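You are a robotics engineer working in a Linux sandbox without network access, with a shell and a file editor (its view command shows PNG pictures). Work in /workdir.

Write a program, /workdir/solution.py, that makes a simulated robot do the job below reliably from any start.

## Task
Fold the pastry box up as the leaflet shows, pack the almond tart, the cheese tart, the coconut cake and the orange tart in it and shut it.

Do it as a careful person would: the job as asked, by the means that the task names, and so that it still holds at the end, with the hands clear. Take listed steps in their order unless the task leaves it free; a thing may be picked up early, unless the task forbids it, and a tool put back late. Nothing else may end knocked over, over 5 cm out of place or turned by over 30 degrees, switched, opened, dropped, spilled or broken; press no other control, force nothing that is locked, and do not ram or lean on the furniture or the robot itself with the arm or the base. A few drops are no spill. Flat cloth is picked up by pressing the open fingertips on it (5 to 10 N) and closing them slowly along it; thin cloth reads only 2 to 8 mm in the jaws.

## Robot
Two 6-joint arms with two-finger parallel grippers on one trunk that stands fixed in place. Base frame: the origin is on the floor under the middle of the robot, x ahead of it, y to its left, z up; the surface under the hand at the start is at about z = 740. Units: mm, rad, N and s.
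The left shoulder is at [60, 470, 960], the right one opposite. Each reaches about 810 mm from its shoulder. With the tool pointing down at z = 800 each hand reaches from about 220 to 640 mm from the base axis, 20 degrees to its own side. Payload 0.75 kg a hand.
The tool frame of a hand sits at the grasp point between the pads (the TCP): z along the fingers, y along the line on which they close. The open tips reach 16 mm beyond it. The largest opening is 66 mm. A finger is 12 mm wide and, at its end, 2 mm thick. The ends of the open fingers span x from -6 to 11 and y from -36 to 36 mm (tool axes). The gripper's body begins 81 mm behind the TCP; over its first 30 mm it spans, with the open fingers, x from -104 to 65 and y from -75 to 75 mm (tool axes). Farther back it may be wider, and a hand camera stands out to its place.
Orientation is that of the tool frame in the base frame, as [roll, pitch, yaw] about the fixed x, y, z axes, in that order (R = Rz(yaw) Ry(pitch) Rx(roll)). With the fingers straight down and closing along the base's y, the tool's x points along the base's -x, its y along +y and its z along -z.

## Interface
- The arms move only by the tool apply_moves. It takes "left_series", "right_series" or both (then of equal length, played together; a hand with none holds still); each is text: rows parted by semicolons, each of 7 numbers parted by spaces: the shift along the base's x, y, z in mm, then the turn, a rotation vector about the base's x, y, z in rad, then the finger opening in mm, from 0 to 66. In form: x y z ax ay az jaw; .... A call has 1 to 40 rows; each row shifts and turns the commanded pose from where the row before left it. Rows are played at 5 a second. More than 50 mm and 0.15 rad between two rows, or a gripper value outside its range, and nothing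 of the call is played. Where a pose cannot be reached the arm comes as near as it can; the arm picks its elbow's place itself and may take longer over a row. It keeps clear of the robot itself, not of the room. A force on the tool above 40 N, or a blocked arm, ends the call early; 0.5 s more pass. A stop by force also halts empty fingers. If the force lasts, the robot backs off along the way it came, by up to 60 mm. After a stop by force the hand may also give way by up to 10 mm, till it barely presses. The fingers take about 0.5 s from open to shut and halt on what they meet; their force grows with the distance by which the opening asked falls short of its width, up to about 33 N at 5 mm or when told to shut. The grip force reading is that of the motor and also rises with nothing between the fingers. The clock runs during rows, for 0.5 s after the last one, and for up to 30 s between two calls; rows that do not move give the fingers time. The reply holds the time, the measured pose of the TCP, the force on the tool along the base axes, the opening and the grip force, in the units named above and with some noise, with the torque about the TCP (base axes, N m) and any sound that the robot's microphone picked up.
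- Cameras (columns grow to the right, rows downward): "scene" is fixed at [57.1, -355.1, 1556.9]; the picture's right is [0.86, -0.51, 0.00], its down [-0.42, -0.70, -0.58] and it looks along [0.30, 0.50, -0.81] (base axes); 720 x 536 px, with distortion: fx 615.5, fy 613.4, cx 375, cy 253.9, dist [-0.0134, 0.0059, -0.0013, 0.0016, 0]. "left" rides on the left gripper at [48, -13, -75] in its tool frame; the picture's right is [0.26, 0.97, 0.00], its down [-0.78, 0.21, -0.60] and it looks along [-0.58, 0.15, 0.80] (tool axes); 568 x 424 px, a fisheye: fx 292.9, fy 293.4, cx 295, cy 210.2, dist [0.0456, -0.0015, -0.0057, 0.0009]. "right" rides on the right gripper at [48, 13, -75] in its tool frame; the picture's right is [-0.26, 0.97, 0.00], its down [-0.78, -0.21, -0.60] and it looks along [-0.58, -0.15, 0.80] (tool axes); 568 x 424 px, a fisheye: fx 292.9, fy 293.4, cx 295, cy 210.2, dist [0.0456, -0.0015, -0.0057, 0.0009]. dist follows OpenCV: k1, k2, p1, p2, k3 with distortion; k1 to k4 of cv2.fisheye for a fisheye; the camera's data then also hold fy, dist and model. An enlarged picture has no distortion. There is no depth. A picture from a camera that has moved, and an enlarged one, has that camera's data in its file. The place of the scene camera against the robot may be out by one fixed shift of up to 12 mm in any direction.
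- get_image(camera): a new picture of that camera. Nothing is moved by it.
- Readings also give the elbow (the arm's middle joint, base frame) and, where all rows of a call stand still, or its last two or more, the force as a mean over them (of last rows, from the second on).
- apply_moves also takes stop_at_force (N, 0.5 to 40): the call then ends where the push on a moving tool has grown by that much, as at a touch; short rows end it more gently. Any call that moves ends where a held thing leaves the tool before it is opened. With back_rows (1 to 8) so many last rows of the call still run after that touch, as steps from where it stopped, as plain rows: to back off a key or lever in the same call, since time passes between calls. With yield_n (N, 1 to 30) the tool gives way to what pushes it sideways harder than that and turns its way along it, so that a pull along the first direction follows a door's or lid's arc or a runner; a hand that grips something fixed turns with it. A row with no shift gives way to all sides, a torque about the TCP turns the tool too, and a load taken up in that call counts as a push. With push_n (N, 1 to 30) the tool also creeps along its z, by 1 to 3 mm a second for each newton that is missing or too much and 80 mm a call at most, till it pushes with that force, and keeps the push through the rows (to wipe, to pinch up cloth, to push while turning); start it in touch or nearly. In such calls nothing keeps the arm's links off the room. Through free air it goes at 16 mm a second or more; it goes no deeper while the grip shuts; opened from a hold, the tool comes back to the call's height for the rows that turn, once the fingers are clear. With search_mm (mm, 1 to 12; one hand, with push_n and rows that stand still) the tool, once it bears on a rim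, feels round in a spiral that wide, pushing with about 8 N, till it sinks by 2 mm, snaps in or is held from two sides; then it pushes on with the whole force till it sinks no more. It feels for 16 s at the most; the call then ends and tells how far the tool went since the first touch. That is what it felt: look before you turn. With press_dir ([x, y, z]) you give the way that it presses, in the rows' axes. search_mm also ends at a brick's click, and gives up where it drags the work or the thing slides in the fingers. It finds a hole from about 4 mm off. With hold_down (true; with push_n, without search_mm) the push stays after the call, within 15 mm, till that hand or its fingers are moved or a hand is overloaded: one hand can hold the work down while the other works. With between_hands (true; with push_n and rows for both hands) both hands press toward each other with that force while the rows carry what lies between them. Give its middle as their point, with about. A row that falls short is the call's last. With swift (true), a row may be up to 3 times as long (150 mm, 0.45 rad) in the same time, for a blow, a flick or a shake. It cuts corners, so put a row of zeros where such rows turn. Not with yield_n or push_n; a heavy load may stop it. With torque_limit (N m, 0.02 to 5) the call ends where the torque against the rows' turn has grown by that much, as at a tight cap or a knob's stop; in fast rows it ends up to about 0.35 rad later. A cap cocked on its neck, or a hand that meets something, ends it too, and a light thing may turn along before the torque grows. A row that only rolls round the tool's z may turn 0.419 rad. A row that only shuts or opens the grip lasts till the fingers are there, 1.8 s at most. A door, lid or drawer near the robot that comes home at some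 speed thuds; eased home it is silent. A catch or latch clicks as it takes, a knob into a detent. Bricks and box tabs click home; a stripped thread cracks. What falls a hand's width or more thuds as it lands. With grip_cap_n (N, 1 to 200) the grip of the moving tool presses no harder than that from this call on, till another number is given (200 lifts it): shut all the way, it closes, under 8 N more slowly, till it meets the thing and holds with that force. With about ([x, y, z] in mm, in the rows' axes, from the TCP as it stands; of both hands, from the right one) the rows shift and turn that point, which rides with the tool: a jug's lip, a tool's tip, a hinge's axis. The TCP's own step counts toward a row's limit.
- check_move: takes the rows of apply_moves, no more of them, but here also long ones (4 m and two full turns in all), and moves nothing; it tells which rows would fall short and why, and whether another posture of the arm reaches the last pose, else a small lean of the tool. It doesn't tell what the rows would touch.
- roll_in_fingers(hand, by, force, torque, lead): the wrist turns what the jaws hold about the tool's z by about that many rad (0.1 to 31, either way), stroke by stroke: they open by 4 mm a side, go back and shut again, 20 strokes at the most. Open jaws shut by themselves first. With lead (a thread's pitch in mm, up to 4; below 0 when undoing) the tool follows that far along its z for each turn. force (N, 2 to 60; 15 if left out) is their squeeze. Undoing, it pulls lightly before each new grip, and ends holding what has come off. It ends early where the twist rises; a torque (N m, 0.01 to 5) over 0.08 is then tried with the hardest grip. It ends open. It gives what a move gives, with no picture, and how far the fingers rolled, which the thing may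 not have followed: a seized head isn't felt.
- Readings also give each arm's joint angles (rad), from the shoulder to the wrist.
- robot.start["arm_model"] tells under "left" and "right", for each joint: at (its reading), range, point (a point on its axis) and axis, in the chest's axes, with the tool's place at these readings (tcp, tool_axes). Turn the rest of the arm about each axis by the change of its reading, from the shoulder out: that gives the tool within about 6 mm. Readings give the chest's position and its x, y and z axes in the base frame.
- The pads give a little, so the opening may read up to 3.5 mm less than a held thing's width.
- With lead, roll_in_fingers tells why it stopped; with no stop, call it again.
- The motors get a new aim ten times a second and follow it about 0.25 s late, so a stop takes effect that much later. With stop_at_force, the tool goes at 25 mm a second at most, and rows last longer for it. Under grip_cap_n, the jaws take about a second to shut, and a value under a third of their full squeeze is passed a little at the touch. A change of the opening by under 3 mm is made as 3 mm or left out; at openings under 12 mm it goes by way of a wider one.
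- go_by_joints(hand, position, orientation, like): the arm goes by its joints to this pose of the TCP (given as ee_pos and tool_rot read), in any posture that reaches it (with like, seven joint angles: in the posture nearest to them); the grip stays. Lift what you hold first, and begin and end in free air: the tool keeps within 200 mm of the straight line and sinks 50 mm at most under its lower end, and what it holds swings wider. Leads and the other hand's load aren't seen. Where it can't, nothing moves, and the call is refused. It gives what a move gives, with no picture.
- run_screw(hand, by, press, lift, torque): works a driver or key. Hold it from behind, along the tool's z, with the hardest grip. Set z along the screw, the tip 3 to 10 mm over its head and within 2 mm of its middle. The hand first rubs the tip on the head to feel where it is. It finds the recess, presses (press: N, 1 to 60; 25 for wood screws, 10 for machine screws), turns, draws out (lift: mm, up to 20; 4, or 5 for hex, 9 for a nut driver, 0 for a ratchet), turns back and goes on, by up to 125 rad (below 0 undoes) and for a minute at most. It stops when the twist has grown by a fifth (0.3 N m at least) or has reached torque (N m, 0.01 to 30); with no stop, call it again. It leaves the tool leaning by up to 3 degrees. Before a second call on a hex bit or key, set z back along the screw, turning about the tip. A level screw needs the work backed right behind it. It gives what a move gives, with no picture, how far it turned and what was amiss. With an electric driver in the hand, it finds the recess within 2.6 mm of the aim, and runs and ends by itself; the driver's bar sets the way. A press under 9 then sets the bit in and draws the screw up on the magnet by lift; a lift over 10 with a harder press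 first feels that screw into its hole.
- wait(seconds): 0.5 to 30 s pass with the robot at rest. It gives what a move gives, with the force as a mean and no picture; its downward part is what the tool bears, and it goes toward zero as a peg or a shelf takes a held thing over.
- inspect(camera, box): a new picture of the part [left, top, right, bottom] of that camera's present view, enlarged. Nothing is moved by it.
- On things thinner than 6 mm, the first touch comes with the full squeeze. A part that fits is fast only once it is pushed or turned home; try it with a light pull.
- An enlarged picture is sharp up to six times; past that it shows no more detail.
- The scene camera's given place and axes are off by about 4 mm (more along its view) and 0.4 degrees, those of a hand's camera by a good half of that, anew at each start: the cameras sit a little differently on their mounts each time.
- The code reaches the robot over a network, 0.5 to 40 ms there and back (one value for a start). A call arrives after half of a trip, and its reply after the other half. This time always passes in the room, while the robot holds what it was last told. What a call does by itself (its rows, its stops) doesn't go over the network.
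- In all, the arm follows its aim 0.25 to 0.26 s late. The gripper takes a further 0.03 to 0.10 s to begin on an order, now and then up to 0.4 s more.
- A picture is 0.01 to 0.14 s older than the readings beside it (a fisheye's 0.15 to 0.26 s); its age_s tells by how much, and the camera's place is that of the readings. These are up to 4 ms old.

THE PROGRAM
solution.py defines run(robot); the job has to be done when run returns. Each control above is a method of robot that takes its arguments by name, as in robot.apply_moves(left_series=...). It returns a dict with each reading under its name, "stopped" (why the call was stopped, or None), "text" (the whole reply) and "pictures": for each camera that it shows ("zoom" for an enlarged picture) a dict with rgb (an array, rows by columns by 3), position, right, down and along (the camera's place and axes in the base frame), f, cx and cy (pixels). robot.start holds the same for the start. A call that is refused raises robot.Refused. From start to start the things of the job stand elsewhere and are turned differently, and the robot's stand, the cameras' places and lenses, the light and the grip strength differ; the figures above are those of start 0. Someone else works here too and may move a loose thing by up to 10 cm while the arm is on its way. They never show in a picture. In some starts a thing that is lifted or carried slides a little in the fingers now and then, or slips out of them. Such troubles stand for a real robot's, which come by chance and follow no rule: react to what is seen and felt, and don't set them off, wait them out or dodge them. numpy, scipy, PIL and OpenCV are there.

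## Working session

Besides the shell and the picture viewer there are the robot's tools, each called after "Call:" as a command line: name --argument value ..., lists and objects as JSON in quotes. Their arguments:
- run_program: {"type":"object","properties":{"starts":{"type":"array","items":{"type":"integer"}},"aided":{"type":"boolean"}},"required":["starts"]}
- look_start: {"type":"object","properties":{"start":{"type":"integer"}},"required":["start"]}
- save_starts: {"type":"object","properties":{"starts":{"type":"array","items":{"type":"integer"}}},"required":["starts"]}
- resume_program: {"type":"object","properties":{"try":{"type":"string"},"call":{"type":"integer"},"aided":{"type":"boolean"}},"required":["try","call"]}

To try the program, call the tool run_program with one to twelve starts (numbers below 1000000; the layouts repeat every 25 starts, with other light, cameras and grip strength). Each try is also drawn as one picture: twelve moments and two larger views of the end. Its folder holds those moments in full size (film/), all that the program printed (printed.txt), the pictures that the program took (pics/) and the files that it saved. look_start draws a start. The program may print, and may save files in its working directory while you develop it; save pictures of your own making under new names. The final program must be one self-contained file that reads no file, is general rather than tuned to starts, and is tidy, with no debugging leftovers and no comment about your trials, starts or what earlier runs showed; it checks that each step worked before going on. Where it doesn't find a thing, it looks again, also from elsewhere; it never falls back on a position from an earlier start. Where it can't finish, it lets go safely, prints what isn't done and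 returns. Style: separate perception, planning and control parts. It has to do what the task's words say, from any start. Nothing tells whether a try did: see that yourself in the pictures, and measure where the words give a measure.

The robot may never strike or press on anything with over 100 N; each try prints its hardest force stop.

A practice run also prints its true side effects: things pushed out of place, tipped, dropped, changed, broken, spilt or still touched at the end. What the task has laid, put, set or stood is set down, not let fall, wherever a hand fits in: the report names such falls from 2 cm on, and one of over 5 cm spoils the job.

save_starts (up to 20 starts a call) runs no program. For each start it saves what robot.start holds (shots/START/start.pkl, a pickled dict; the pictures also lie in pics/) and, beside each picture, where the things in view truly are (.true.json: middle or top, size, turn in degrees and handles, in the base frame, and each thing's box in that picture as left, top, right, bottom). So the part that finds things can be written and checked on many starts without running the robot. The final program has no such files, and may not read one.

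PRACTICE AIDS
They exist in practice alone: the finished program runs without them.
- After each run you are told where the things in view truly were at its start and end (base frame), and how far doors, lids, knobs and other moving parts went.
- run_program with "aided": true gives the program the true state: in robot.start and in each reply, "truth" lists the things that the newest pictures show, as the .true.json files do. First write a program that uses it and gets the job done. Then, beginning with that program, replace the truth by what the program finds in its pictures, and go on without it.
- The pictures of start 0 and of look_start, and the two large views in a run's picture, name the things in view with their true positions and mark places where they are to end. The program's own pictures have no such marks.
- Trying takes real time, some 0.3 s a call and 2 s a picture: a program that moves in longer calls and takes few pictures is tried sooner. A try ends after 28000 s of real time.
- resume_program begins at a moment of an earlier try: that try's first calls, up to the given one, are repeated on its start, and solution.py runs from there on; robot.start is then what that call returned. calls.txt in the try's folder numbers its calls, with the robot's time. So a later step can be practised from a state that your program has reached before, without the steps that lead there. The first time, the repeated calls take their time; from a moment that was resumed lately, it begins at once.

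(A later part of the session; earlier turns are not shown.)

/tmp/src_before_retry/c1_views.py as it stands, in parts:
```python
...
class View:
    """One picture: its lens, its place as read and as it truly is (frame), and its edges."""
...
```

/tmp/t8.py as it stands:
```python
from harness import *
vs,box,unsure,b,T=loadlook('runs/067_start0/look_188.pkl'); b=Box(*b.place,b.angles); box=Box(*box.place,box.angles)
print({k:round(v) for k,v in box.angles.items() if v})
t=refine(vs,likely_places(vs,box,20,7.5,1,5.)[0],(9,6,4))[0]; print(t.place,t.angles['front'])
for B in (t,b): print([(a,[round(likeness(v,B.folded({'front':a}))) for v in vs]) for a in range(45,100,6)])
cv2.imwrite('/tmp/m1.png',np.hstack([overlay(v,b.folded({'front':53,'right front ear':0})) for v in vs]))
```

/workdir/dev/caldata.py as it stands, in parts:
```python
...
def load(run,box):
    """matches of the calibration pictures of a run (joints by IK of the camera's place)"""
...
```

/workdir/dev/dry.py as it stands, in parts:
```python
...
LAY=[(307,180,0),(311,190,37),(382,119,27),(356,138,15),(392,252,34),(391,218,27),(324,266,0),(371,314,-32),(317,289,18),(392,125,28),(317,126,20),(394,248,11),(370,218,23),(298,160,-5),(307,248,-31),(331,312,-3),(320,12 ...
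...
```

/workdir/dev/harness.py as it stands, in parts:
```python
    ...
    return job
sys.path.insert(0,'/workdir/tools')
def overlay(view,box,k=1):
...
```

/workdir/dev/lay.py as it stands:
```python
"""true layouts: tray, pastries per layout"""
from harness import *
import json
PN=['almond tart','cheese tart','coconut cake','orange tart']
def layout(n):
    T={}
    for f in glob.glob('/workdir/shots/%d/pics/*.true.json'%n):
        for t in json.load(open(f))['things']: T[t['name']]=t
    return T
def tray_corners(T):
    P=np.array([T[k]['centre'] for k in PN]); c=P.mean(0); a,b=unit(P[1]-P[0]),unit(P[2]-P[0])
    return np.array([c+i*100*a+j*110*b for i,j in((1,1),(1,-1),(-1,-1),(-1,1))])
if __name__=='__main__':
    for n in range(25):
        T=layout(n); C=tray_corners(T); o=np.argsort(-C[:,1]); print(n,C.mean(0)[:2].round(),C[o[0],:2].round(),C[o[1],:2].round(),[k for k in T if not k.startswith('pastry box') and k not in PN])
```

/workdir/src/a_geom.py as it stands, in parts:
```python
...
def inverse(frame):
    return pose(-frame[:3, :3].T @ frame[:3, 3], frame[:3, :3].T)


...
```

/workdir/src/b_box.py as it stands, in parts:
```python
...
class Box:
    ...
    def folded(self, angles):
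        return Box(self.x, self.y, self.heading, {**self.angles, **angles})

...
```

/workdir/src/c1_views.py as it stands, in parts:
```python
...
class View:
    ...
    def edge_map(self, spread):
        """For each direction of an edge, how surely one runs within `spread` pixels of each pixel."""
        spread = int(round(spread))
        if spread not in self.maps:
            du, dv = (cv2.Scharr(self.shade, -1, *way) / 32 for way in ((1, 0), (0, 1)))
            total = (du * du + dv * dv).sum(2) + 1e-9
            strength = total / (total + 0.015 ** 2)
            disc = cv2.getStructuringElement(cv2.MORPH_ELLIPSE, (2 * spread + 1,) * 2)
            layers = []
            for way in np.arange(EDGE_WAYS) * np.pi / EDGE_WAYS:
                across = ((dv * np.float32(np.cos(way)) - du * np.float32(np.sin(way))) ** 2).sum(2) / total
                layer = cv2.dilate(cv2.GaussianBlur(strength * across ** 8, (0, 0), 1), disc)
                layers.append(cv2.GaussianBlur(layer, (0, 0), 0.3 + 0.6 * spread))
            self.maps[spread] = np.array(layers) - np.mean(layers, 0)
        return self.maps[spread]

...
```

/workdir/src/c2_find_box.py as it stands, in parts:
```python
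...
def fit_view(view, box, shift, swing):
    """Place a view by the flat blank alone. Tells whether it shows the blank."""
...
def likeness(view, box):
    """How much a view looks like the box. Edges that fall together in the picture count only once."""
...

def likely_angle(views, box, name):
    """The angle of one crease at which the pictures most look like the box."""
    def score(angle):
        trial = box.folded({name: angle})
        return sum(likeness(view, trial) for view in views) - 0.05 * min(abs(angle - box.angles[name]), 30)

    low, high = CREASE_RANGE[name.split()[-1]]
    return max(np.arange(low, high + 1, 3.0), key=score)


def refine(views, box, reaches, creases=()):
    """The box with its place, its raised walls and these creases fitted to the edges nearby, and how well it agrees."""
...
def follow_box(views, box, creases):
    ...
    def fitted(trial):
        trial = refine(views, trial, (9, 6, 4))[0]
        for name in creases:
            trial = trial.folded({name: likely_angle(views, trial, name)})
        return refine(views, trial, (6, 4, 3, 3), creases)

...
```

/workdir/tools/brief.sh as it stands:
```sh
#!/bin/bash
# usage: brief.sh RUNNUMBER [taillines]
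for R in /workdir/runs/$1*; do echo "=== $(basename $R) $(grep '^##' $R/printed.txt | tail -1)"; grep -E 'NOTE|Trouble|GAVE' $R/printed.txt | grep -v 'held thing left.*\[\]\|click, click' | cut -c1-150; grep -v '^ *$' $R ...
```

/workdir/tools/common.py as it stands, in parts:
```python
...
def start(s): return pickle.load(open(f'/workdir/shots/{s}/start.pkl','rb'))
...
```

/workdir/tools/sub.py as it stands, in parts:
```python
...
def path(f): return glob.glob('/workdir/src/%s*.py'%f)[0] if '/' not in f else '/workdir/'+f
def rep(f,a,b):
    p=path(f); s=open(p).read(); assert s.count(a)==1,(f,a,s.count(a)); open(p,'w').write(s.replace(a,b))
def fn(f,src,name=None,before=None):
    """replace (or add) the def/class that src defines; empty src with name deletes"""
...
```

View /tmp/m1.png

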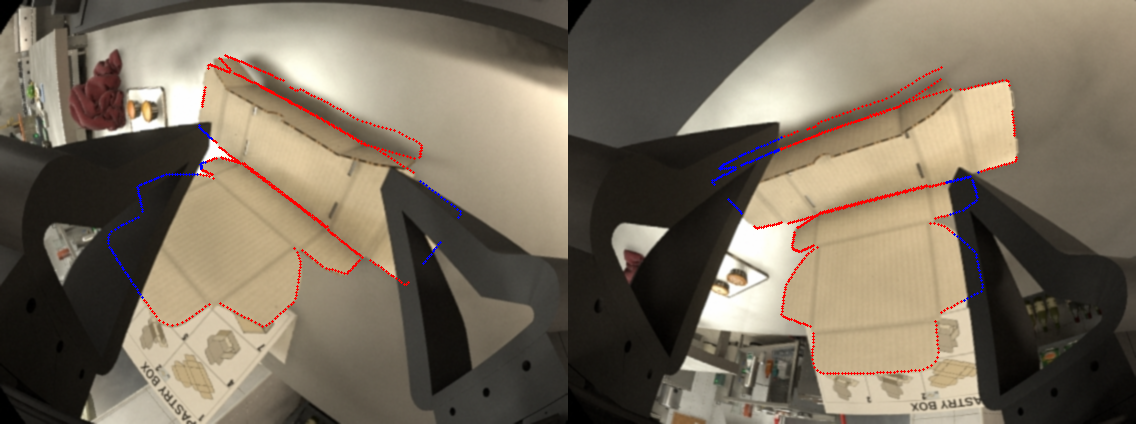

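```bash
cd /workdir; cat > /tmp/e.py <<'EOF'
import sys; sys.path.insert(0,'/workdir/tools')
from sub import *
rep('c1','''            du, dv = (cv2.Scharr(self.shade, -1, *way) / 32 for way in ((1, 0), (0, 1)))''','''            sharp = self.shade - cv2.GaussianBlur(self.shade, (0, 0), 3)
            du, dv = (cv2.Scharr(sharp, -1, *way) / 32 for way in ((1, 0), (0, 1)))''')
rep('c1','how surely one runs within','how surely a sharp one runs within')
fn('c2','''
def likely_angles(views, box, creases):
    """The box with these creases at the angles where the pictures most look like it."""
    def score(trial):
        surprise = sum(min(abs(trial.angles[name] - box.angles[name]), 30) for name in creases)
        return sum(likeness(view, trial) for view in views) - 0.05 * surprise

    def swept(order):
        best = box
        for name in order:
            low, high = CREASE_RANGE[name.split()[-1]]
            best = max((best.folded({name: angle}) for angle in np.arange(low, high + 1, 3.0)), key=score)
        return best

    return max(map(swept, {tuple(creases), tuple(creases[::-1])}), key=score)
''',name='likely_angle')
rep('c2','''        trial = refine(views, trial, (9, 6, 4))[0]
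        for name in creases:
            trial = trial.folded({name: likely_angle(views, trial, name)})
''','''        trial = likely_angles(views, refine(views, trial, (9, 6, 4))[0], creases)
''')
EOF
tools/py /tmp/e.py; tools/py /tmp/t8.py; tools/py dev/lookbench.py 0; cat > dev/blankbench.py <<'EOF'
from harness import *
from dry import LAY
from multiprocessing import Pool
def one(n):
    S=pickle.load(open('/workdir/shots/%d/start.pkl'%n,'rb')); out=[]
    for c in ('scene','left'):
        view,guess=View(S['pictures'][c],c),Box(345,200,0)
        if fit_view(view,guess,190,55):
            f=view.read@inverse(view.frame)@guess.frame; out.append(round(np.linalg.norm(f[:2,3]-LAY[n][:2])))
        else: out.append(None)
    return out
print(Pool(2).map(one,range(25)))
EOF
tools/py dev/blankbench.py
```

```text
{'front': 87, 'back': 85, 'lid': -2, 'left back ear': -2, 'left front ear': -1, 'right back ear': -20, 'right front ear': 1}
(np.float64(369.3666628935091), np.float64(271.39148135175054), np.float64(-11.313490746544762)) 90.58866097190871
[(45, [12, 15]), (51, [13, 15]), (57, [14, 17]), (63, [15, 17]), (69, [15, 16]), (75, [14, 15]), (81, [13, 15]), (87, [16, 20]), (93, [18, 21]), (99, [15, 19])]
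[(45, [13, 15]), (51, [14, 15]), (57, [15, 17]), (63, [15, 17]), (69, [16, 17]), (75, [16, 15]), (81, [15, 15]), (87, [21, 23]), (93, [23, 25]), (99, [20, 23])]
062_start3/look_426 0.54 {} [0.2 3.1 0.9]
062_start3/look_449 0.53 {} [0.  0.2 0. ]
062_start3/look_465 0.59 {'back': '95(89)'} [-0.9  0.8  0.4]
062_start3/look_495 0.58 {} [ 0.1  0.  -0.1]
74 t 1.0 {'ear': '0.2/2.7', 'back': '-0.0/1.7', 'front': '-0.4/2.4', 'lid': '-1.1/4.7', 'inner': '-0.8/3.7', 'outer': '-0.8/0.8', 'tuck': '-1.3/1.9', 'wing': '1.4/2.6'}
[[7, 6], [9, 22], [13, 2], [8, 1], [10, 13], [6, 18], [13, 27], [7, 2], [8, 10], [12, 17], [16, 10], [6, 11], [18, 1], [12, 4], [8, 27], [10, 16], [3, 9], [10, 12], [15, 11], [8, 16], [13, 21], [15, 18], [13, 9], [13, 23], [10, 20]]
```

```bash
cd /workdir; (tools/py dev/dry.py 99 $(seq 0 12) > /tmp/d1.txt 2>&1 &  tools/py dev/dry.py 99 $(seq 13 24) > /tmp/d2.txt 2>&1; wait); cat /tmp/d1.txt /tmp/d2.txt | cut -c1-200 | tr '\n' '|' | sed 's/layout/\nL/g' | grep -v '^L [0-9]*|$' | cut -c1-420
```

```text
L 5|   press_down r [51 67 46  0 49  0]  NEARLIMIT|   held_down r [51 64 44  0 46  0]  NEARLIMIT|
L 8|   set_down r [ 67  57  59  20  38 -38]  STAND 12|   set_down r [ 67  57  59  20  38 -38]  STAND 12|
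L 12|t 865.8000000000003|
L 15|   set_down r [ 62  67  39  20  49 -40]  NEARLIMIT|   set_down r [ 62  67  39  20  49 -40]  NEARLIMIT|   carry_pastry r [ 68  55  57  18  42 -36]  STAND 12|   set_down r [ 68  58  57  19  39 -37]  STAND 4|   set_down r [ 68  58  57  19  39 -37]  STAND 4|   set_down r [ 67  44  68  19  42 -38]  STAND 5|   set_down r [ 68  54  60   8  52 -30]  STAND 6|   set_down r [ 68  54  60   8  52 -30]  STAND 6|   set_down r 
L 17|   press_down r [68 66 49  0 42  0]  NEARLIMIT|   held_down r [68 64 47  0 39  0]  NEARLIMIT|
L 24|t 869.0000000000005|
```

Call:
run_program --starts '[0,2,7,20,15,23]' --aided true

```text
start 0: the program ran to its end; ended at 847 s after 415 calls; force stops 0; side effects: none; picture: runs/068_start0/film.png
truly, at the start (base frame, mm): pastry box middle [307.0, 180.0, 741.0], turned -90.0 degrees; almond tart middle [473.0, -130.0, 755.0], turned -84.0 degrees; pastry box inside top [311.0, 180.0, 743.0], turned -90.0 degrees; cheese tart middle [383.0, -140.0, 755.0], turned -44.0 degrees; coconut cake middle [484.0, -229.0, 755.0], turned -4.0 degrees; orange tart middle [395.0, -239.0, 755.0], turned 36.0 degrees; pastry box back wall middle [404.0, 181.0, 741.0], turned to -0.0 degrees (shut 90.0, open 0.0); pastry box right back ear middle [404.0, 61.0, 741.0], turned to 0.0 degrees (shut 90.0, open 0.0); pastry box lid middle [500.0, 181.0, 741.0], turned to 0.0 degrees (shut 90.0, open 0.0); pastry box right outer wall middle [308.0, 56.0, 741.0], turned to 0.0 degrees (shut 90.0, open 0.0); pastry box left back ear middle [402.0, 300.0, 741.0], turned to 0.0 degrees (shut 90.0, open 0.0); pastry box right lid wing middle [502.0, 77.0, 741.0], turned to 0.0 degrees (shut 90.0, open 0.0); pastry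 box right wall top middle [308.0, 22.0, 741.0], turned to 0.0 degrees (shut 90.0, open 0.0); pastry box left outer wall middle [306.0, 304.0, 741.0], turned to 0.0 degrees (shut 90.0, open 0.0); pastry box left lid wing middle [501.0, 286.0, 741.0], turned to 0.0 degrees (shut 90.0, open 0.0); pastry box front wall middle [210.0, 180.0, 741.0], turned to 0.0 degrees (shut 90.0, open 0.0)
truly, at the end (base frame, mm): pastry box middle [385.0, 324.0, 741.0], turned 63.0 degrees; almond tart middle [473.0, -130.0, 755.0], turned -84.0 degrees; pastry box inside top [382.0, 326.0, 743.0], turned 63.0 degrees; cheese tart middle [383.0, -140.0, 755.0], turned -44.0 degrees; coconut cake middle [484.0, -229.0, 755.0], turned -4.0 degrees; orange tart middle [395.0, -239.0, 755.0], turned 36.0 degrees; pastry box left lid wing middle [280.0, 261.0, 869.0], turned to -0.0 degrees (shut 90.0, open 0.0); pastry box right lid wing middle [382.0, 442.0, 869.0], turned to 23.2 degrees (shut 90.0, open 0.0); pastry box left wall top middle [344.0, 244.0, 802.0], turned to 92.8 degrees (shut 90.0, open 0.0); pastry box right wall top middle [427.0, 405.0, 802.0], turned to 92.6 degrees (shut 90.0, open 0.0); pastry box tuck flap middle [328.0, 354.0, 959.0], turned to -1.3 degrees (shut 90.0, open 0.0); pastry box right outer wall middle [428.0, 408.0, 772.0], turned to 89.6 degrees (shut 90.0, open 0.0); pastry box left outer wall middle [343.0, 241.0, 772.0], turned to 89.6 degrees (shut 90.0, open 0.0); pastry box right inner wall middle [425.0, 401.0, 772.0], turned to 86.7 degrees (shut 90.0, open 0.0); pastry box left inner wall middle [346.0, 247.0, 772.0], turned to 86.5 degrees (shut 90.0, open 0.0); pastry box lid middle [327.0, 354.0, 867.0], turned to 0.2 degrees (shut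 90.0, open 0.0)
truly, parts that move: pastry box back wall turns from 90 (shut) to 0 (open) degrees: -0 at the start, -0.1 to 151.9 on the way, 90.4 at the end; pastry box right back ear turns from 90 (shut) to 0 (open) degrees: 0 at the start, -43.6 to 140.5 on the way, 89.6 at the end; pastry box lid turns from 90 (shut) to 0 (open) degrees: 0 at the start, -2.4 to 1.4 on the way, 0.2 at the end; pastry box right outer wall turns from 90 (shut) to 0 (open) degrees: 0 at the start, -3.6 to 90.4 on the way, 89.6 at the end; pastry box left back ear turns from 90 (shut) to 0 (open) degrees: 0 at the start, -44.2 to 149.7 on the way, 89.6 at the end; pastry box right lid wing turns from 90 (shut) to 0 (open) degrees: 0 at the start, 0 to 60.9 on the way, 23.2 at the end; pastry box right wall top turns from 90 (shut) to 0 (open) degrees: 0 at the start, -0.3 to 99.3 on the way, 92.6 at the end; pastry box left outer wall turns from 90 (shut) to 0 (open) degrees: 0 at the start, 0 to 90.4 on the way, 89.6 at the end

start 2: the program ran to its end; ended at 1040 s after 566 calls; force stops 0; side effects: none; picture: runs/068_start2/film.png
truly, at the start (base frame, mm): pastry box middle [382.0, 119.0, 741.0], turned -63.0 degrees; almond tart middle [345.0, -190.0, 755.0], turned 0.0 degrees; pastry box inside top [386.0, 121.0, 743.0], turned -63.0 degrees; cheese tart middle [345.0, -280.0, 755.0], turned 40.0 degrees; coconut cake middle [445.0, -190.0, 755.0], turned 80.0 degrees; orange tart middle [445.0, -280.0, 755.0], turned 120.0 degrees; small baking tray middle [395.0, -235.0, 745.0], turned -90.0 degrees; pastry box front wall middle [296.0, 76.0, 741.0], turned to 0.0 degrees (shut 90.0, open 0.0); pastry box left front ear middle [243.0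, 184.0, 741.0], turned to -0.0 degrees (shut 90.0, open 0.0); pastry box right front ear middle [350.0, -31.0, 741.0], turned to -0.0 degrees (shut 90.0, open 0.0); pastry box right inner wall middle [468.0, -52.0, 741.0], turned to 0.0 degrees (shut 90.0, open 0.0); pastry box left outer wall middle [327.0, 230.0, 741.0], turned to 0.0 degrees (shut 90.0, open 0.0); pastry box right wall top middle [453.0, -22.0, 741.0], turned to 0.0 degrees (shut 90.0, open 0.0); pastry box right outer wall middle [438.0, 8.0, 741.0], turned to 0.0 degrees (shut 90.0, open 0.0); pastry box left wall top middle [311.0, 260.0, 741.0], turned to 0.0 degrees (shut 90.0, open 0.0); red staff t-shirt middle [438.0, -487.0, 784.0], its own corners (two of the hem, then the upper outer ends) [[429.0, -393.0, 744.0], [457.0, -497.0, 742.0], [308.0, -406.0, 752.0], [497.0, -417.0, 741.0]], the middle of its top edge [405.0, -598.0, 745.0], 12% lying open
truly, at the end (base frame, mm): pastry box middle [321.0, 73.0, 741.0], turned -1.0 degrees; almond tart middle [349.0, 40.0, 754.0], turned 44.0 degrees; pastry box inside top [321.0, 77.0, 743.0], turned -1.0 degrees; cheese tart middle [345.0, -280.0, 755.0], turned 40.0 degrees; coconut cake middle [445.0, -190.0, 755.0], turned 80.0 degrees; orange tart middle [445.0, -280.0, 755.0], turned 120.0 degrees; pastry box front wall middle [320.0, 7.0, 772.0], turned to 90.7 degrees (shut 90.0, open 0.0); pastry box right wall top middle [411.0, 71.0, 802.0], turned to 93.0 degrees (shut 90.0, open 0.0); small baking tray middle [395.0, -235.0, 745.0], turned -90.0 degrees; pastry box left wall top middle [231.0, 74.0, 802.0], turned to 92.7 degrees (shut 90.0, open 0.0); pastry box right inner wall middle [407.0, 71.0, 772.0], turned to 86.3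 degrees (shut 90.0, open 0.0); pastry box tuck flap middle [322.0, 146.0, 949.0], turned to 55.7 degrees (shut 90.0, open 0.0); pastry box right outer wall middle [414.0, 71.0, 772.0], turned to 89.6 degrees (shut 90.0, open 0.0); pastry box right lid wing middle [404.0, 129.0, 872.0], turned to 90.1 degrees (shut 90.0, open 0.0); pastry box left inner wall middle [234.0, 74.0, 772.0], turned to 86.6 degrees (shut 90.0, open 0.0); pastry box left outer wall middle [227.0, 74.0, 772.0], turned to 89.6 degrees (shut 90.0, open 0.0)
truly, parts that move: pastry box front wall turns from 90 (shut) to 0 (open) degrees: 0 at the start, 0 to 151.4 on the way, 90.7 at the end; pastry box left front ear turns from 90 (shut) to 0 (open) degrees: -0 at the start, -41.7 to 145.2 on the way, 89.6 at the end; pastry box right front ear turns from 90 (shut) to 0 (open) degrees: -0 at the start, -41.2 to 150.3 on the way, 89.6 at the end; pastry box right inner wall turns from 90 (shut) to 0 (open) degrees: 0 at the start, 0 to 110 on the way, 86.3 at the end; pastry box left outer wall turns from 90 (shut) to 0 (open) degrees: 0 at the start, -0.1 to 90.4 on the way, 89.6 at the end; pastry box right wall top turns from 90 (shut) to 0 (open) degrees: 0 at the start, -0.3 to 99.3 on the way, 93 at the end; pastry box right outer wall turns from 90 (shut) to 0 (open) degrees: 0 at the start, -0.2 to 90.4 on the way, 89.6 at the end; pastry box left wall top turns from 90 (shut) to 0 (open) degrees: 0 at the start, 0 to 97.9 on the way, 92.7 at the end

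start 7: the program ran to its end; ended at 1123 s after 597 calls; force stops 0; side effects: none; picture: runs/068_start7/film.png
truly, at the start (base frame, mm): pastry box middle [371.0, 314.0, 741.0], turned -122.0 degrees; almond tart middle [505.0, -91.0, 755.0], turned -150.0 degrees; pastry box inside top [374.0, 312.0, 743.0], turned -122.0 degrees; cheese tart middle [460.0, -13.0, 755.0], turned -110.0 degrees; coconut cake middle [418.0, -141.0, 755.0], turned -70.0 degrees; orange tart middle [373.0, -63.0, 755.0], turned -30.0 degrees; pastry box right outer wall middle [306.0, 209.0, 741.0], turned to 0.0 degrees (shut 90.0, open 0.0); pastry box back wall middle [454.0, 263.0, 741.0], turned to -0.0 degrees (shut 90.0, open 0.0); pastry box right back ear middle [390.0, 162.0, 741.0], turned to 0.0 degrees (shut 90.0, open 0.0); pastry box right wall top middle [288.0, 180.0, 741.0], turned to 0.0 degrees (shut 90.0, open 0.0); pastry box right inner wall middle [271.0, 151.0, 741.0], turned to 0.0 degrees (shut 90.0, open 0.0); pastry box front wall middle [288.0, 365.0, 741.0], turned to 0.0 degrees (shut 90.0, open 0.0); pastry box right front ear middle [227.0, 262.0, 741.0], turned to -0.0 degrees (shut 90.0, open 0.0); pastry box right lid wing middle [482.0, 123.0, 741.0], turned to 0.0 degrees (shut 90.0, open 0.0); pastry box lid middle [535.0, 214.0, 741.0], turned to 0.0 degrees (shut 90.0, open 0.0); pastry box left outer wall middle [436.0, 420.0, 741.0], turned to 0.0 degrees (shut 90.0, open 0.0)
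truly, at the end (base frame, mm): pastry box middle [313.0, 114.0, 741.0], turned -3.0 degrees; pastry box inside top [314.0, 118.0, 743.0], turned -3.0 degrees; cheese tart middle [348.0, 149.0, 754.0], turned -75.0 degrees; orange tart middle [341.0, 88.0, 754.0], turned 6.0 degrees; red staff t-shirt middle [388.0, -337.0, 784.0], its own corners (two of the hem, then the upper outer ends) [[379.0, -243.0, 744.0], [407.0, -347.0, 742.0], [258.0, -256.0, 752.0], [447.0, -267.0, 741.0]], the middle of its top edge [355.0, -448.0, 745.0], 12% lying open
truly, parts that move: pastry box right outer wall turns from 90 (shut) to 0 (open) degrees: 0 at the start, -2.1 to 90.4 on the way, 89.6 at the end; pastry box back wall turns from 90 (shut) to 0 (open) degrees: -0 at the start, -0 to 155.2 on the way, 91.2 at the end; pastry box right back ear turns from 90 (shut) to 0 (open) degrees: 0 at the start, -55.5 to 140.7 on the way, 89.6 at the end; pastry box right wall top turns from 90 (shut) to 0 (open) degrees: 0 at the start, -0.4 to 99.2 on the way, 93.3 at the end; pastry box right inner wall turns from 90 (shut) to 0 (open) degrees: 0 at the start, 0 to 110.2 on the way, 86 at the end; pastry box front wall turns from 90 (shut) to 0 (open) degrees: 0 at the start, 0 to 149.5 on the way, 89.2 at the end; pastry box right front ear turns from 90 (shut) to 0 (open) degrees: -0 at the start, -33.2 to 147.5 on the way, 89.6 at the end; pastry box right lid wing turns from 90 (shut) to 0 (open) degrees: 0 at the start, 0 to 154.4 on the way, 90.8 at the end

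start 20: the program ran to its end; ended at 1047 s after 558 calls; force stops 0; side effects: none; picture: runs/068_start20/film.png
truly, at the start (base frame, mm): pastry box middle [355.0, 163.0, 741.0], turned -75.0 degrees; almond tart middle [404.0, -305.0, 755.0], turned 157.0 degrees; pastry box inside top [359.0, 164.0, 743.0], turned -75.0 degrees; cheese tart middle [439.0, -222.0, 755.0], turned -163.0 degrees; coconut cake middle [312.0, -267.0, 755.0], turned -123.0 degrees; orange tart middle [347.0, -184.0, 755.0], turned -83.0 degrees; small baking tray middle [375.0, -245.0, 745.0], turned 67.0 degrees; pastry box right outer wall middle [387.0, 43.0, 741.0], turned to 0.0 degrees (shut 90.0, open 0.0); pastry box right front ear middle [293.0, 23.0, 741.0], turned to -0.0 degrees (shut 90.0, open 0.0); pastry box right wall top middle [395.0, 11.0, 741.0], turned to 0.0 degrees (shut 90.0, open 0.0); pastry box front wall middle [262.0, 139.0, 741.0], turned to 0.0 degrees (shut 90.0, open 0.0); pastry box right inner wall middle [404.0, -22.0, 741.0], turned to 0.0 degrees (shut 90.0, open 0.0); pastry box right back ear middle [478.0, 72.0, 741.0], turned to 0.0 degrees (shut 90.0, open 0.0); pastry box back wall middle [449.0, 188.0, 741.0], turned to -0.0 degrees (shut 90.0, open 0.0); red staff t-shirt middle [388.0, -487.0, 784.0], its own corners (two of the hem, then the upper outer ends) [[379.0, -393.0, 744.0], [407.0, -497.0, 742.0], [258.0, -406.0, 752.0], [447.0, -417.0, 741.0]], the middle of its top edge [355.0, -598.0, 745.0], 12% lying open; pastry box left outer wall middle [324.0, 283.0, 741.0], turned to 0.0 degrees (shut 90.0, open 0.0)
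truly, at the end (base frame, mm): pastry box middle [335.0, 77.0, 741.0], turned -2.0 degrees; almond tart middle [357.0, 38.0, 754.0], turned -176.0 degrees; pastry box inside top [335.0, 81.0, 743.0], turned -2.0 degrees; cheese tart middle [439.0, -222.0, 755.0], turned -163.0 degrees; coconut cake middle [312.0, -267.0, 755.0], turned -123.0 degrees; orange tart middle [347.0, -184.0, 755.0], turned -83.0 degrees; pastry box front wall middle [333.0, 10.0, 772.0], turned to 90.3 degrees (shut 90.0, open 0.0); pastry box right wall top middle [425.0, 74.0, 802.0], turned to 93.1 degrees (shut 90.0, open 0.0); pastry box left wall top middle [245.0, 80.0, 803.0], turned to 84.3 degrees (shut 90.0, open 0.0); small baking tray middle [375.0, -245.0, 745.0], turned 67.0 degrees; pastry box right inner wall middle [422.0, 74.0, 772.0], turned to 86.2 degrees (shut 90.0, open 0.0); pastry box right outer wall middle [429.0, 74.0, 772.0], turned to 89.6 degrees (shut 90.0, open 0.0); pastry box right lid wing middle [418.0, 133.0, 873.0], turned to 91.9 degrees (shut 90.0, open 0.0); pastry box tuck flap middle [338.0, 153.0, 949.0], turned to 55.3 degrees (shut 90.0, open 0.0); pastry box left inner wall middle [249.0, 79.0, 773.0], turned to 95.0 degrees (shut 90.0, open 0.0); pastry box left outer wall middle [242.0, 80.0, 772.0], turned to 89.6 degrees (shut 90.0, open 0.0)
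truly, parts that move: pastry box right outer wall turns from 90 (shut) to 0 (open) degrees: 0 at the start, -2.6 to 90.4 on the way, 89.6 at the end; pastry box right front ear turns from 90 (shut) to 0 (open) degrees: -0 at the start, -42.8 to 149.9 on the way, 89.6 at the end; pastry box right wall top turns from 90 (shut) to 0 (open) degrees: 0 at the start, -0.4 to 99 on the way, 93.1 at the end; pastry box front wall turns from 90 (shut) to 0 (open) degrees: 0 at the start, 0 to 151.9 on the way, 90.3 at the end; pastry box right inner wall turns from 90 (shut) to 0 (open) degrees: 0 at the start, 0 to 107.6 on the way, 86.2 at the end; pastry box right back ear turns from 90 (shut) to 0 (open) degrees: 0 at the start, -60.7 to 139.9 on the way, 89.6 at the end; pastry box back wall turns from 90 (shut) to 0 (open) degrees: -0 at the start, -0.2 to 156.8 on the way, 89.4 at the end; pastry box left outer wall turns from 90 (shut) to 0 (open) degrees: 0 at the start, -0.2 to 90.4 on the way, 89.6 at the end

start 15: the program ran to its end; ended at 1084 s after 578 calls; force stops 0; side effects: none; picture: runs/068_start15/film.png
truly, at the start (base frame, mm): pastry box middle [331.0, 312.0, 741.0], turned -93.0 degrees; almond tart middle [394.0, -14.0, 755.0], turned -82.0 degrees; pastry box inside top [335.0, 311.0, 743.0], turned -93.0 degrees; cheese tart middle [305.0, -26.0, 755.0], turned -42.0 degrees; coconut cake middle [408.0, -113.0, 755.0], turned -2.0 degrees; orange tart middle [319.0, -125.0, 755.0], turned 38.0 degrees; pastry box back wall middle [428.0, 307.0, 741.0], turned to -0.0 degrees (shut 90.0, open 0.0); pastry box left outer wall middle [337.0, 435.0, 741.0], turned to 0.0 degrees (shut 90.0, open 0.0); pastry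 box left back ear middle [432.0, 427.0, 741.0], turned to 0.0 degrees (shut 90.0, open 0.0); pastry box front wall middle [235.0, 316.0, 741.0], turned to 0.0 degrees (shut 90.0, open 0.0); pastry box left wall top middle [338.0, 469.0, 741.0], turned to 0.0 degrees (shut 90.0, open 0.0); small baking tray middle [356.0, -70.0, 745.0], turned -172.0 degrees; pastry box right outer wall middle [326.0, 188.0, 741.0], turned to 0.0 degrees (shut 90.0, open 0.0); pastry box right back ear middle [422.0, 188.0, 741.0], turned to 0.0 degrees (shut 90.0, open 0.0); pastry box lid middle [524.0, 303.0, 741.0], turned to 0.0 degrees (shut 90.0, open 0.0); pastry box left front ear middle [241.0, 435.0, 741.0], turned to -0.0 degrees (shut 90.0, open 0.0)
truly, at the end (base frame, mm): pastry box middle [307.0, 132.0, 741.0], turned 10.0 degrees; almond tart middle [385.0, -40.0, 755.0], turned -85.0 degrees; pastry box inside top [307.0, 136.0, 743.0], turned 10.0 degrees; cheese tart middle [305.0, -34.0, 755.0], turned -42.0 degrees; coconut cake middle [407.0, -121.0, 755.0], turned -2.0 degrees; orange tart middle [318.0, -133.0, 755.0], turned 38.0 degrees; small baking tray middle [356.0, -78.0, 745.0], turned -172.0 degrees; pastry box front wall middle [319.0, 67.0, 772.0], turned to 90.7 degrees (shut 90.0, open 0.0); pastry box left wall top middle [219.0, 116.0, 802.0], turned to 93.3 degrees (shut 90.0, open 0.0); pastry box right wall top middle [396.0, 147.0, 802.0], turned to 93.1 degrees (shut 90.0, open 0.0); pastry box left inner wall middle [222.0, 117.0, 772.0], turned to 86.0 degrees (shut 90.0, open 0.0); pastry box left outer wall middle [215.0, 116.0, 772.0], turned to 89.6 degrees (shut 90.0, open 0.0); pastry box left lid wing middle [216.0, 176.0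, 872.0], turned to 89.4 degrees (shut 90.0, open 0.0); pastry box tuck flap middle [294.0, 208.0, 950.0], turned to 50.6 degrees (shut 90.0, open 0.0); pastry box right inner wall middle [393.0, 146.0, 772.0], turned to 86.2 degrees (shut 90.0, open 0.0); pastry box right outer wall middle [400.0, 148.0, 772.0], turned to 89.6 degrees (shut 90.0, open 0.0)
truly, parts that move: pastry box back wall turns from 90 (shut) to 0 (open) degrees: -0 at the start, -0 to 149.2 on the way, 89.3 at the end; pastry box left outer wall turns from 90 (shut) to 0 (open) degrees: 0 at the start, -0.1 to 90.4 on the way, 89.6 at the end; pastry box left back ear turns from 90 (shut) to 0 (open) degrees: 0 at the start, -34 to 149.4 on the way, 89.6 at the end; pastry box front wall turns from 90 (shut) to 0 (open) degrees: 0 at the start, 0 to 149 on the way, 90.7 at the end; pastry box left wall top turns from 90 (shut) to 0 (open) degrees: 0 at the start, 0 to 98.4 on the way, 93.3 at the end; pastry box right outer wall turns from 90 (shut) to 0 (open) degrees: 0 at the start, -1.7 to 90.4 on the way, 89.6 at the end; pastry box right back ear turns from 90 (shut) to 0 (open) degrees: 0 at the start, -32.7 to 141.7 on the way, 89.6 at the end; pastry box lid turns from 90 (shut) to 0 (open) degrees: 0 at the start, -24.5 to 3 on the way, -11.2 at the end

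start 23: the program ran to its end; ended at 1184 s after 662 calls; force stops 0; side effects: none; picture: runs/068_start23/film.png
truly, at the start (base frame, mm): pastry box middle [303.0, 73.0, 741.0], turned -100.0 degrees; almond tart middle [444.0, -324.0, 755.0], turned -178.0 degrees; pastry box inside top [307.0, 72.0, 743.0], turned -100.0 degrees; cheese tart middle [440.0, -234.0, 755.0], turned -138.0 degrees; coconut cake middle [344.0, -328.0, 755.0], turned -98.0 degrees; orange tart middle [340.0, -238.0, 755.0], turned -58.0 degrees; red staff t-shirt middle [388.0, -537.0, 784.0], its own corners (two of the hem, then the upper outer ends) [[379.0, -443.0, 744.0], [407.0, -547.0, 742.0], [258.0, -456.0, 752.0], [447.0, -467.0, 741.0]], the middle of its top edge [355.0, -648.0, 745.0], 12% lying open; pastry box right outer wall middle [281.0, -49.0, 741.0], turned to 0.0 degrees (shut 90.0, open 0.0); pastry box right wall top middle [275.0, -83.0, 741.0], turned to 0.0 degrees (shut 90.0, open 0.0); pastry box front wall middle [208.0, 90.0, 741.0], turned to 0.0 degrees (shut 90.0, open 0.0); pastry box back wall middle [399.0, 55.0, 741.0], turned to -0.0 degrees (shut 90.0, open 0.0); pastry box right front ear middle [187.0, -28.0, 741.0], turned to -0.0 degrees (shut 90.0, open 0.0); pastry box right back ear middle [376.0, -62.0, 741.0], turned to 0.0 degrees (shut 90.0, open 0.0); pastry box right inner wall middle [269.0, -115.0, 741.0], turned to 0.0 degrees (shut 90.0, open 0.0); small baking tray middle [392.0, -281.0, 745.0], turned 92.0 degrees; pastry box left outer wall middle [325.0, 195.0, 741.0], turned to 0.0 degrees (shut 90.0, open 0.0)
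truly, at the end (base frame, mm): pastry box middle [331.0, 75.0, 741.0], turned -2.0 degrees; almond tart middle [301.0, 112.0, 754.0], turned -151.0 degrees; pastry box inside top [331.0, 79.0, 743.0], turned -2.0 degrees; cheese tart middle [365.0, 109.0, 754.0], turned -123.0 degrees; coconut cake middle [296.0, 50.0, 754.0], turned -98.0 degrees; orange tart middle [363.0, 48.0, 754.0], turned -51.0 degrees; pastry box front wall middle [328.0, 9.0, 772.0], turned to 90.6 degrees (shut 90.0, open 0.0); pastry box right wall top middle [421.0, 72.0, 802.0], turned to 92.8 degrees (shut 90.0, open 0.0); pastry box left wall top middle [241.0, 79.0, 802.0], turned to 92.7 degrees (shut 90.0, open 0.0); pastry box right inner wall middle [417.0, 72.0, 772.0], turned to 86.5 degrees (shut 90.0, open 0.0); pastry box right outer wall middle [425.0, 72.0, 772.0], turned to 89.6 degrees (shut 90.0, open 0.0); pastry box right lid wing middle [415.0, 130.0, 872.0], turned to 91.4 degrees (shut 90.0, open 0.0); pastry box left inner wall middle [245.0, 79.0, 772.0], turned to 86.6 degrees (shut 90.0, open 0.0); pastry box tuck flap middle [334.0, 153.0, 952.0], turned to 47.0 degrees (shut 90.0, open 0.0); pastry box left outer wall middle [238.0, 79.0, 772.0], turned to 89.6 degrees (shut 90.0, open 0.0); pastry box left lid wing middle [252.0, 137.0, 872.0], turned to 90.5 degrees (shut 90.0, open 0.0)
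truly, parts that move: pastry box right outer wall turns from 90 (shut) to 0 (open) degrees: 0 at the start, -0.4 to 90.4 on the way, 89.6 at the end; pastry box right wall top turns from 90 (shut) to 0 (open) degrees: 0 at the start, -0.2 to 99.4 on the way, 92.8 at the end; pastry box front wall turns from 90 (shut) to 0 (open) degrees: 0 at the start, 0 to 149.8 on the way, 90.6 at the end; pastry box back wall turns from 90 (shut) to 0 (open) degrees: -0 at the start, -0 to 150.5 on the way, 89.4 at the end; pastry box right front ear turns from 90 (shut) to 0 (open) degrees: -0 at the start, -34.6 to 149.8 on the way, 89.6 at the end; pastry box right back ear turns from 90 (shut) to 0 (open) degrees: 0 at the start, -38.2 to 142.1 on the way, 89.6 at the end; pastry box right inner wall turns from 90 (shut) to 0 (open) degrees: 0 at the start, 0 to 110 on the way, 86.5 at the end; pastry box left outer wall turns from 90 (shut) to 0 (open) degrees: 0 at the start, 0 to 90.4 on the way, 89.6 at the end
```

```bash
cd /workdir; tools/brief.sh 068 2
```

```text
=== 068_start0 ## 12 folding the wings
  call 373 NOTE stopped in row 2 (left hand): the arm was blocked; the commanded pose is now the measured  []
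Trouble in folding the wings: a move ended early: stopped in row 2 (left hand): the arm was blocked; the commanded pose is now the measured one.
Trouble in folding the wings: the right arm is too short for [278. 261. 997.].
Trouble in folding the wings: the right arm is too short for [280. 260. 997.].
Trouble in folding the wings: the right arm is too short for [278. 262. 997.].
GAVE UP
  415 LOOK 0.70 [ 381.1  320.9 -206.7] [385. 324. 153.] F=91 B=91 LF=90 RF=90 LB=90 RB=90 Lo=90 Lt=90(93) Li=90(86) Ro=90 Rt=90(93) Ri=90(87) Rw=31(23) 0.3s
GAVE UP
=== 068_start15 ## 15 packing the almond tart
Trouble in packing the almond tart: a joint of the right arm ends before [ 61.  69.  34.  21.  53. -43.].
Trouble in packing the almond tart: the right arm is too short for [342. 159. 806.].
Trouble in packing the almond tart: the right arm is too short for [343. 158. 806.].
Trouble in packing the almond tart: the right arm is too short for [343. 158. 806.].
GAVE UP
  578 LOOK 0.75 [313.1 129.6  98.9] [307. 132. 100.] F=89 B=90 lid=-13(-11) tuck=56(51) LF=90 RF=90 LB=90 RB=90 Lo=90 Lt=90(93) Li=90(86) Ro=90 Rt=90(93) Ri=90(86) Lw=91(89) Rw=92 0.5s
GAVE UP
=== 068_start2 ## 15 packing the almond tart
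Trouble in packing the almond tart: the pastry is not on its spot.
Trouble in packing the almond tart: a pastry is not to be seen.
Trouble in packing the almond tart: a pastry is not to be seen.
Trouble in packing the almond tart: a pastry is not to be seen.
GAVE UP
  566 LOOK 0.74 [324.9  76.7  89.1] [321.  73.  89.] F=90 B=92(89) lid=-16(-10) tuck=55 LF=90 RF=90 LB=90 RB=90 Lo=90 Lt=90(93) Li=90(87) Ro=90 Rt=90(93) Ri=90(86) Lw=91(88) Rw=90 0.4s
GAVE UP
=== 068_start20 ## 15 packing the almond tart
Trouble in packing the almond tart: the pastry is not on its spot.
Trouble in packing the almond tart: a pastry is not to be seen.
Trouble in packing the almond tart: a pastry is not to be seen.
Trouble in packing the almond tart: the pastry is no longer where it was.
GAVE UP
  558 LOOK 0.80 [325.4  76.1  88.3] [335.  77.  88.] F=90 B=92(89) lid=-16(-12) tuck=53(55) LF=90 RF=90 LB=90 RB=90 Lo=90 Lt=90(84) Li=90(95) Ro=90 Rt=90(93) Ri=90(86) Lw=89 Rw=93 0.4s
GAVE UP
=== 068_start23 ## 18 packing the orange tart
Trouble in raising the front wall: the crease of the left front ear stands at 7 degrees.
Trouble in packing the orange tart: the pastry is not on its spot.
Trouble in packing the orange tart: a pastry is not to be seen.
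Trouble in packing the orange tart: a pastry is not to be seen.
Trouble in packing the orange tart: a pastry is not to be seen.
GAVE UP
  662 LOOK 0.77 [324.4  76.4  87.9] [331.  75.  88.] F=90 B=91(89) lid=-15(-11) tuck=54(47) LF=90 RF=90 LB=90 RB=90 Lo=90 Lt=90(93) Li=90(87) Ro=90 Rt=90(93) Ri=90(86) Lw=89 Rw=90 0.6s
GAVE UP
=== 068_start7 ## 19 shutting the box
  596 LOOK 0.77 [312.7 110.   86.9] [313. 114.  87.] F=91(89) B=91 lid=90 tuck=90 LF=90 RF=90 LB=90 RB=90 Lo=90 Lt=90(93) Li=90(86) Ro=90 Rt=90(93) Ri=90(86) Lw=92 Rw=91 1.8s
== ck 20 call 597 t 1122.9
```

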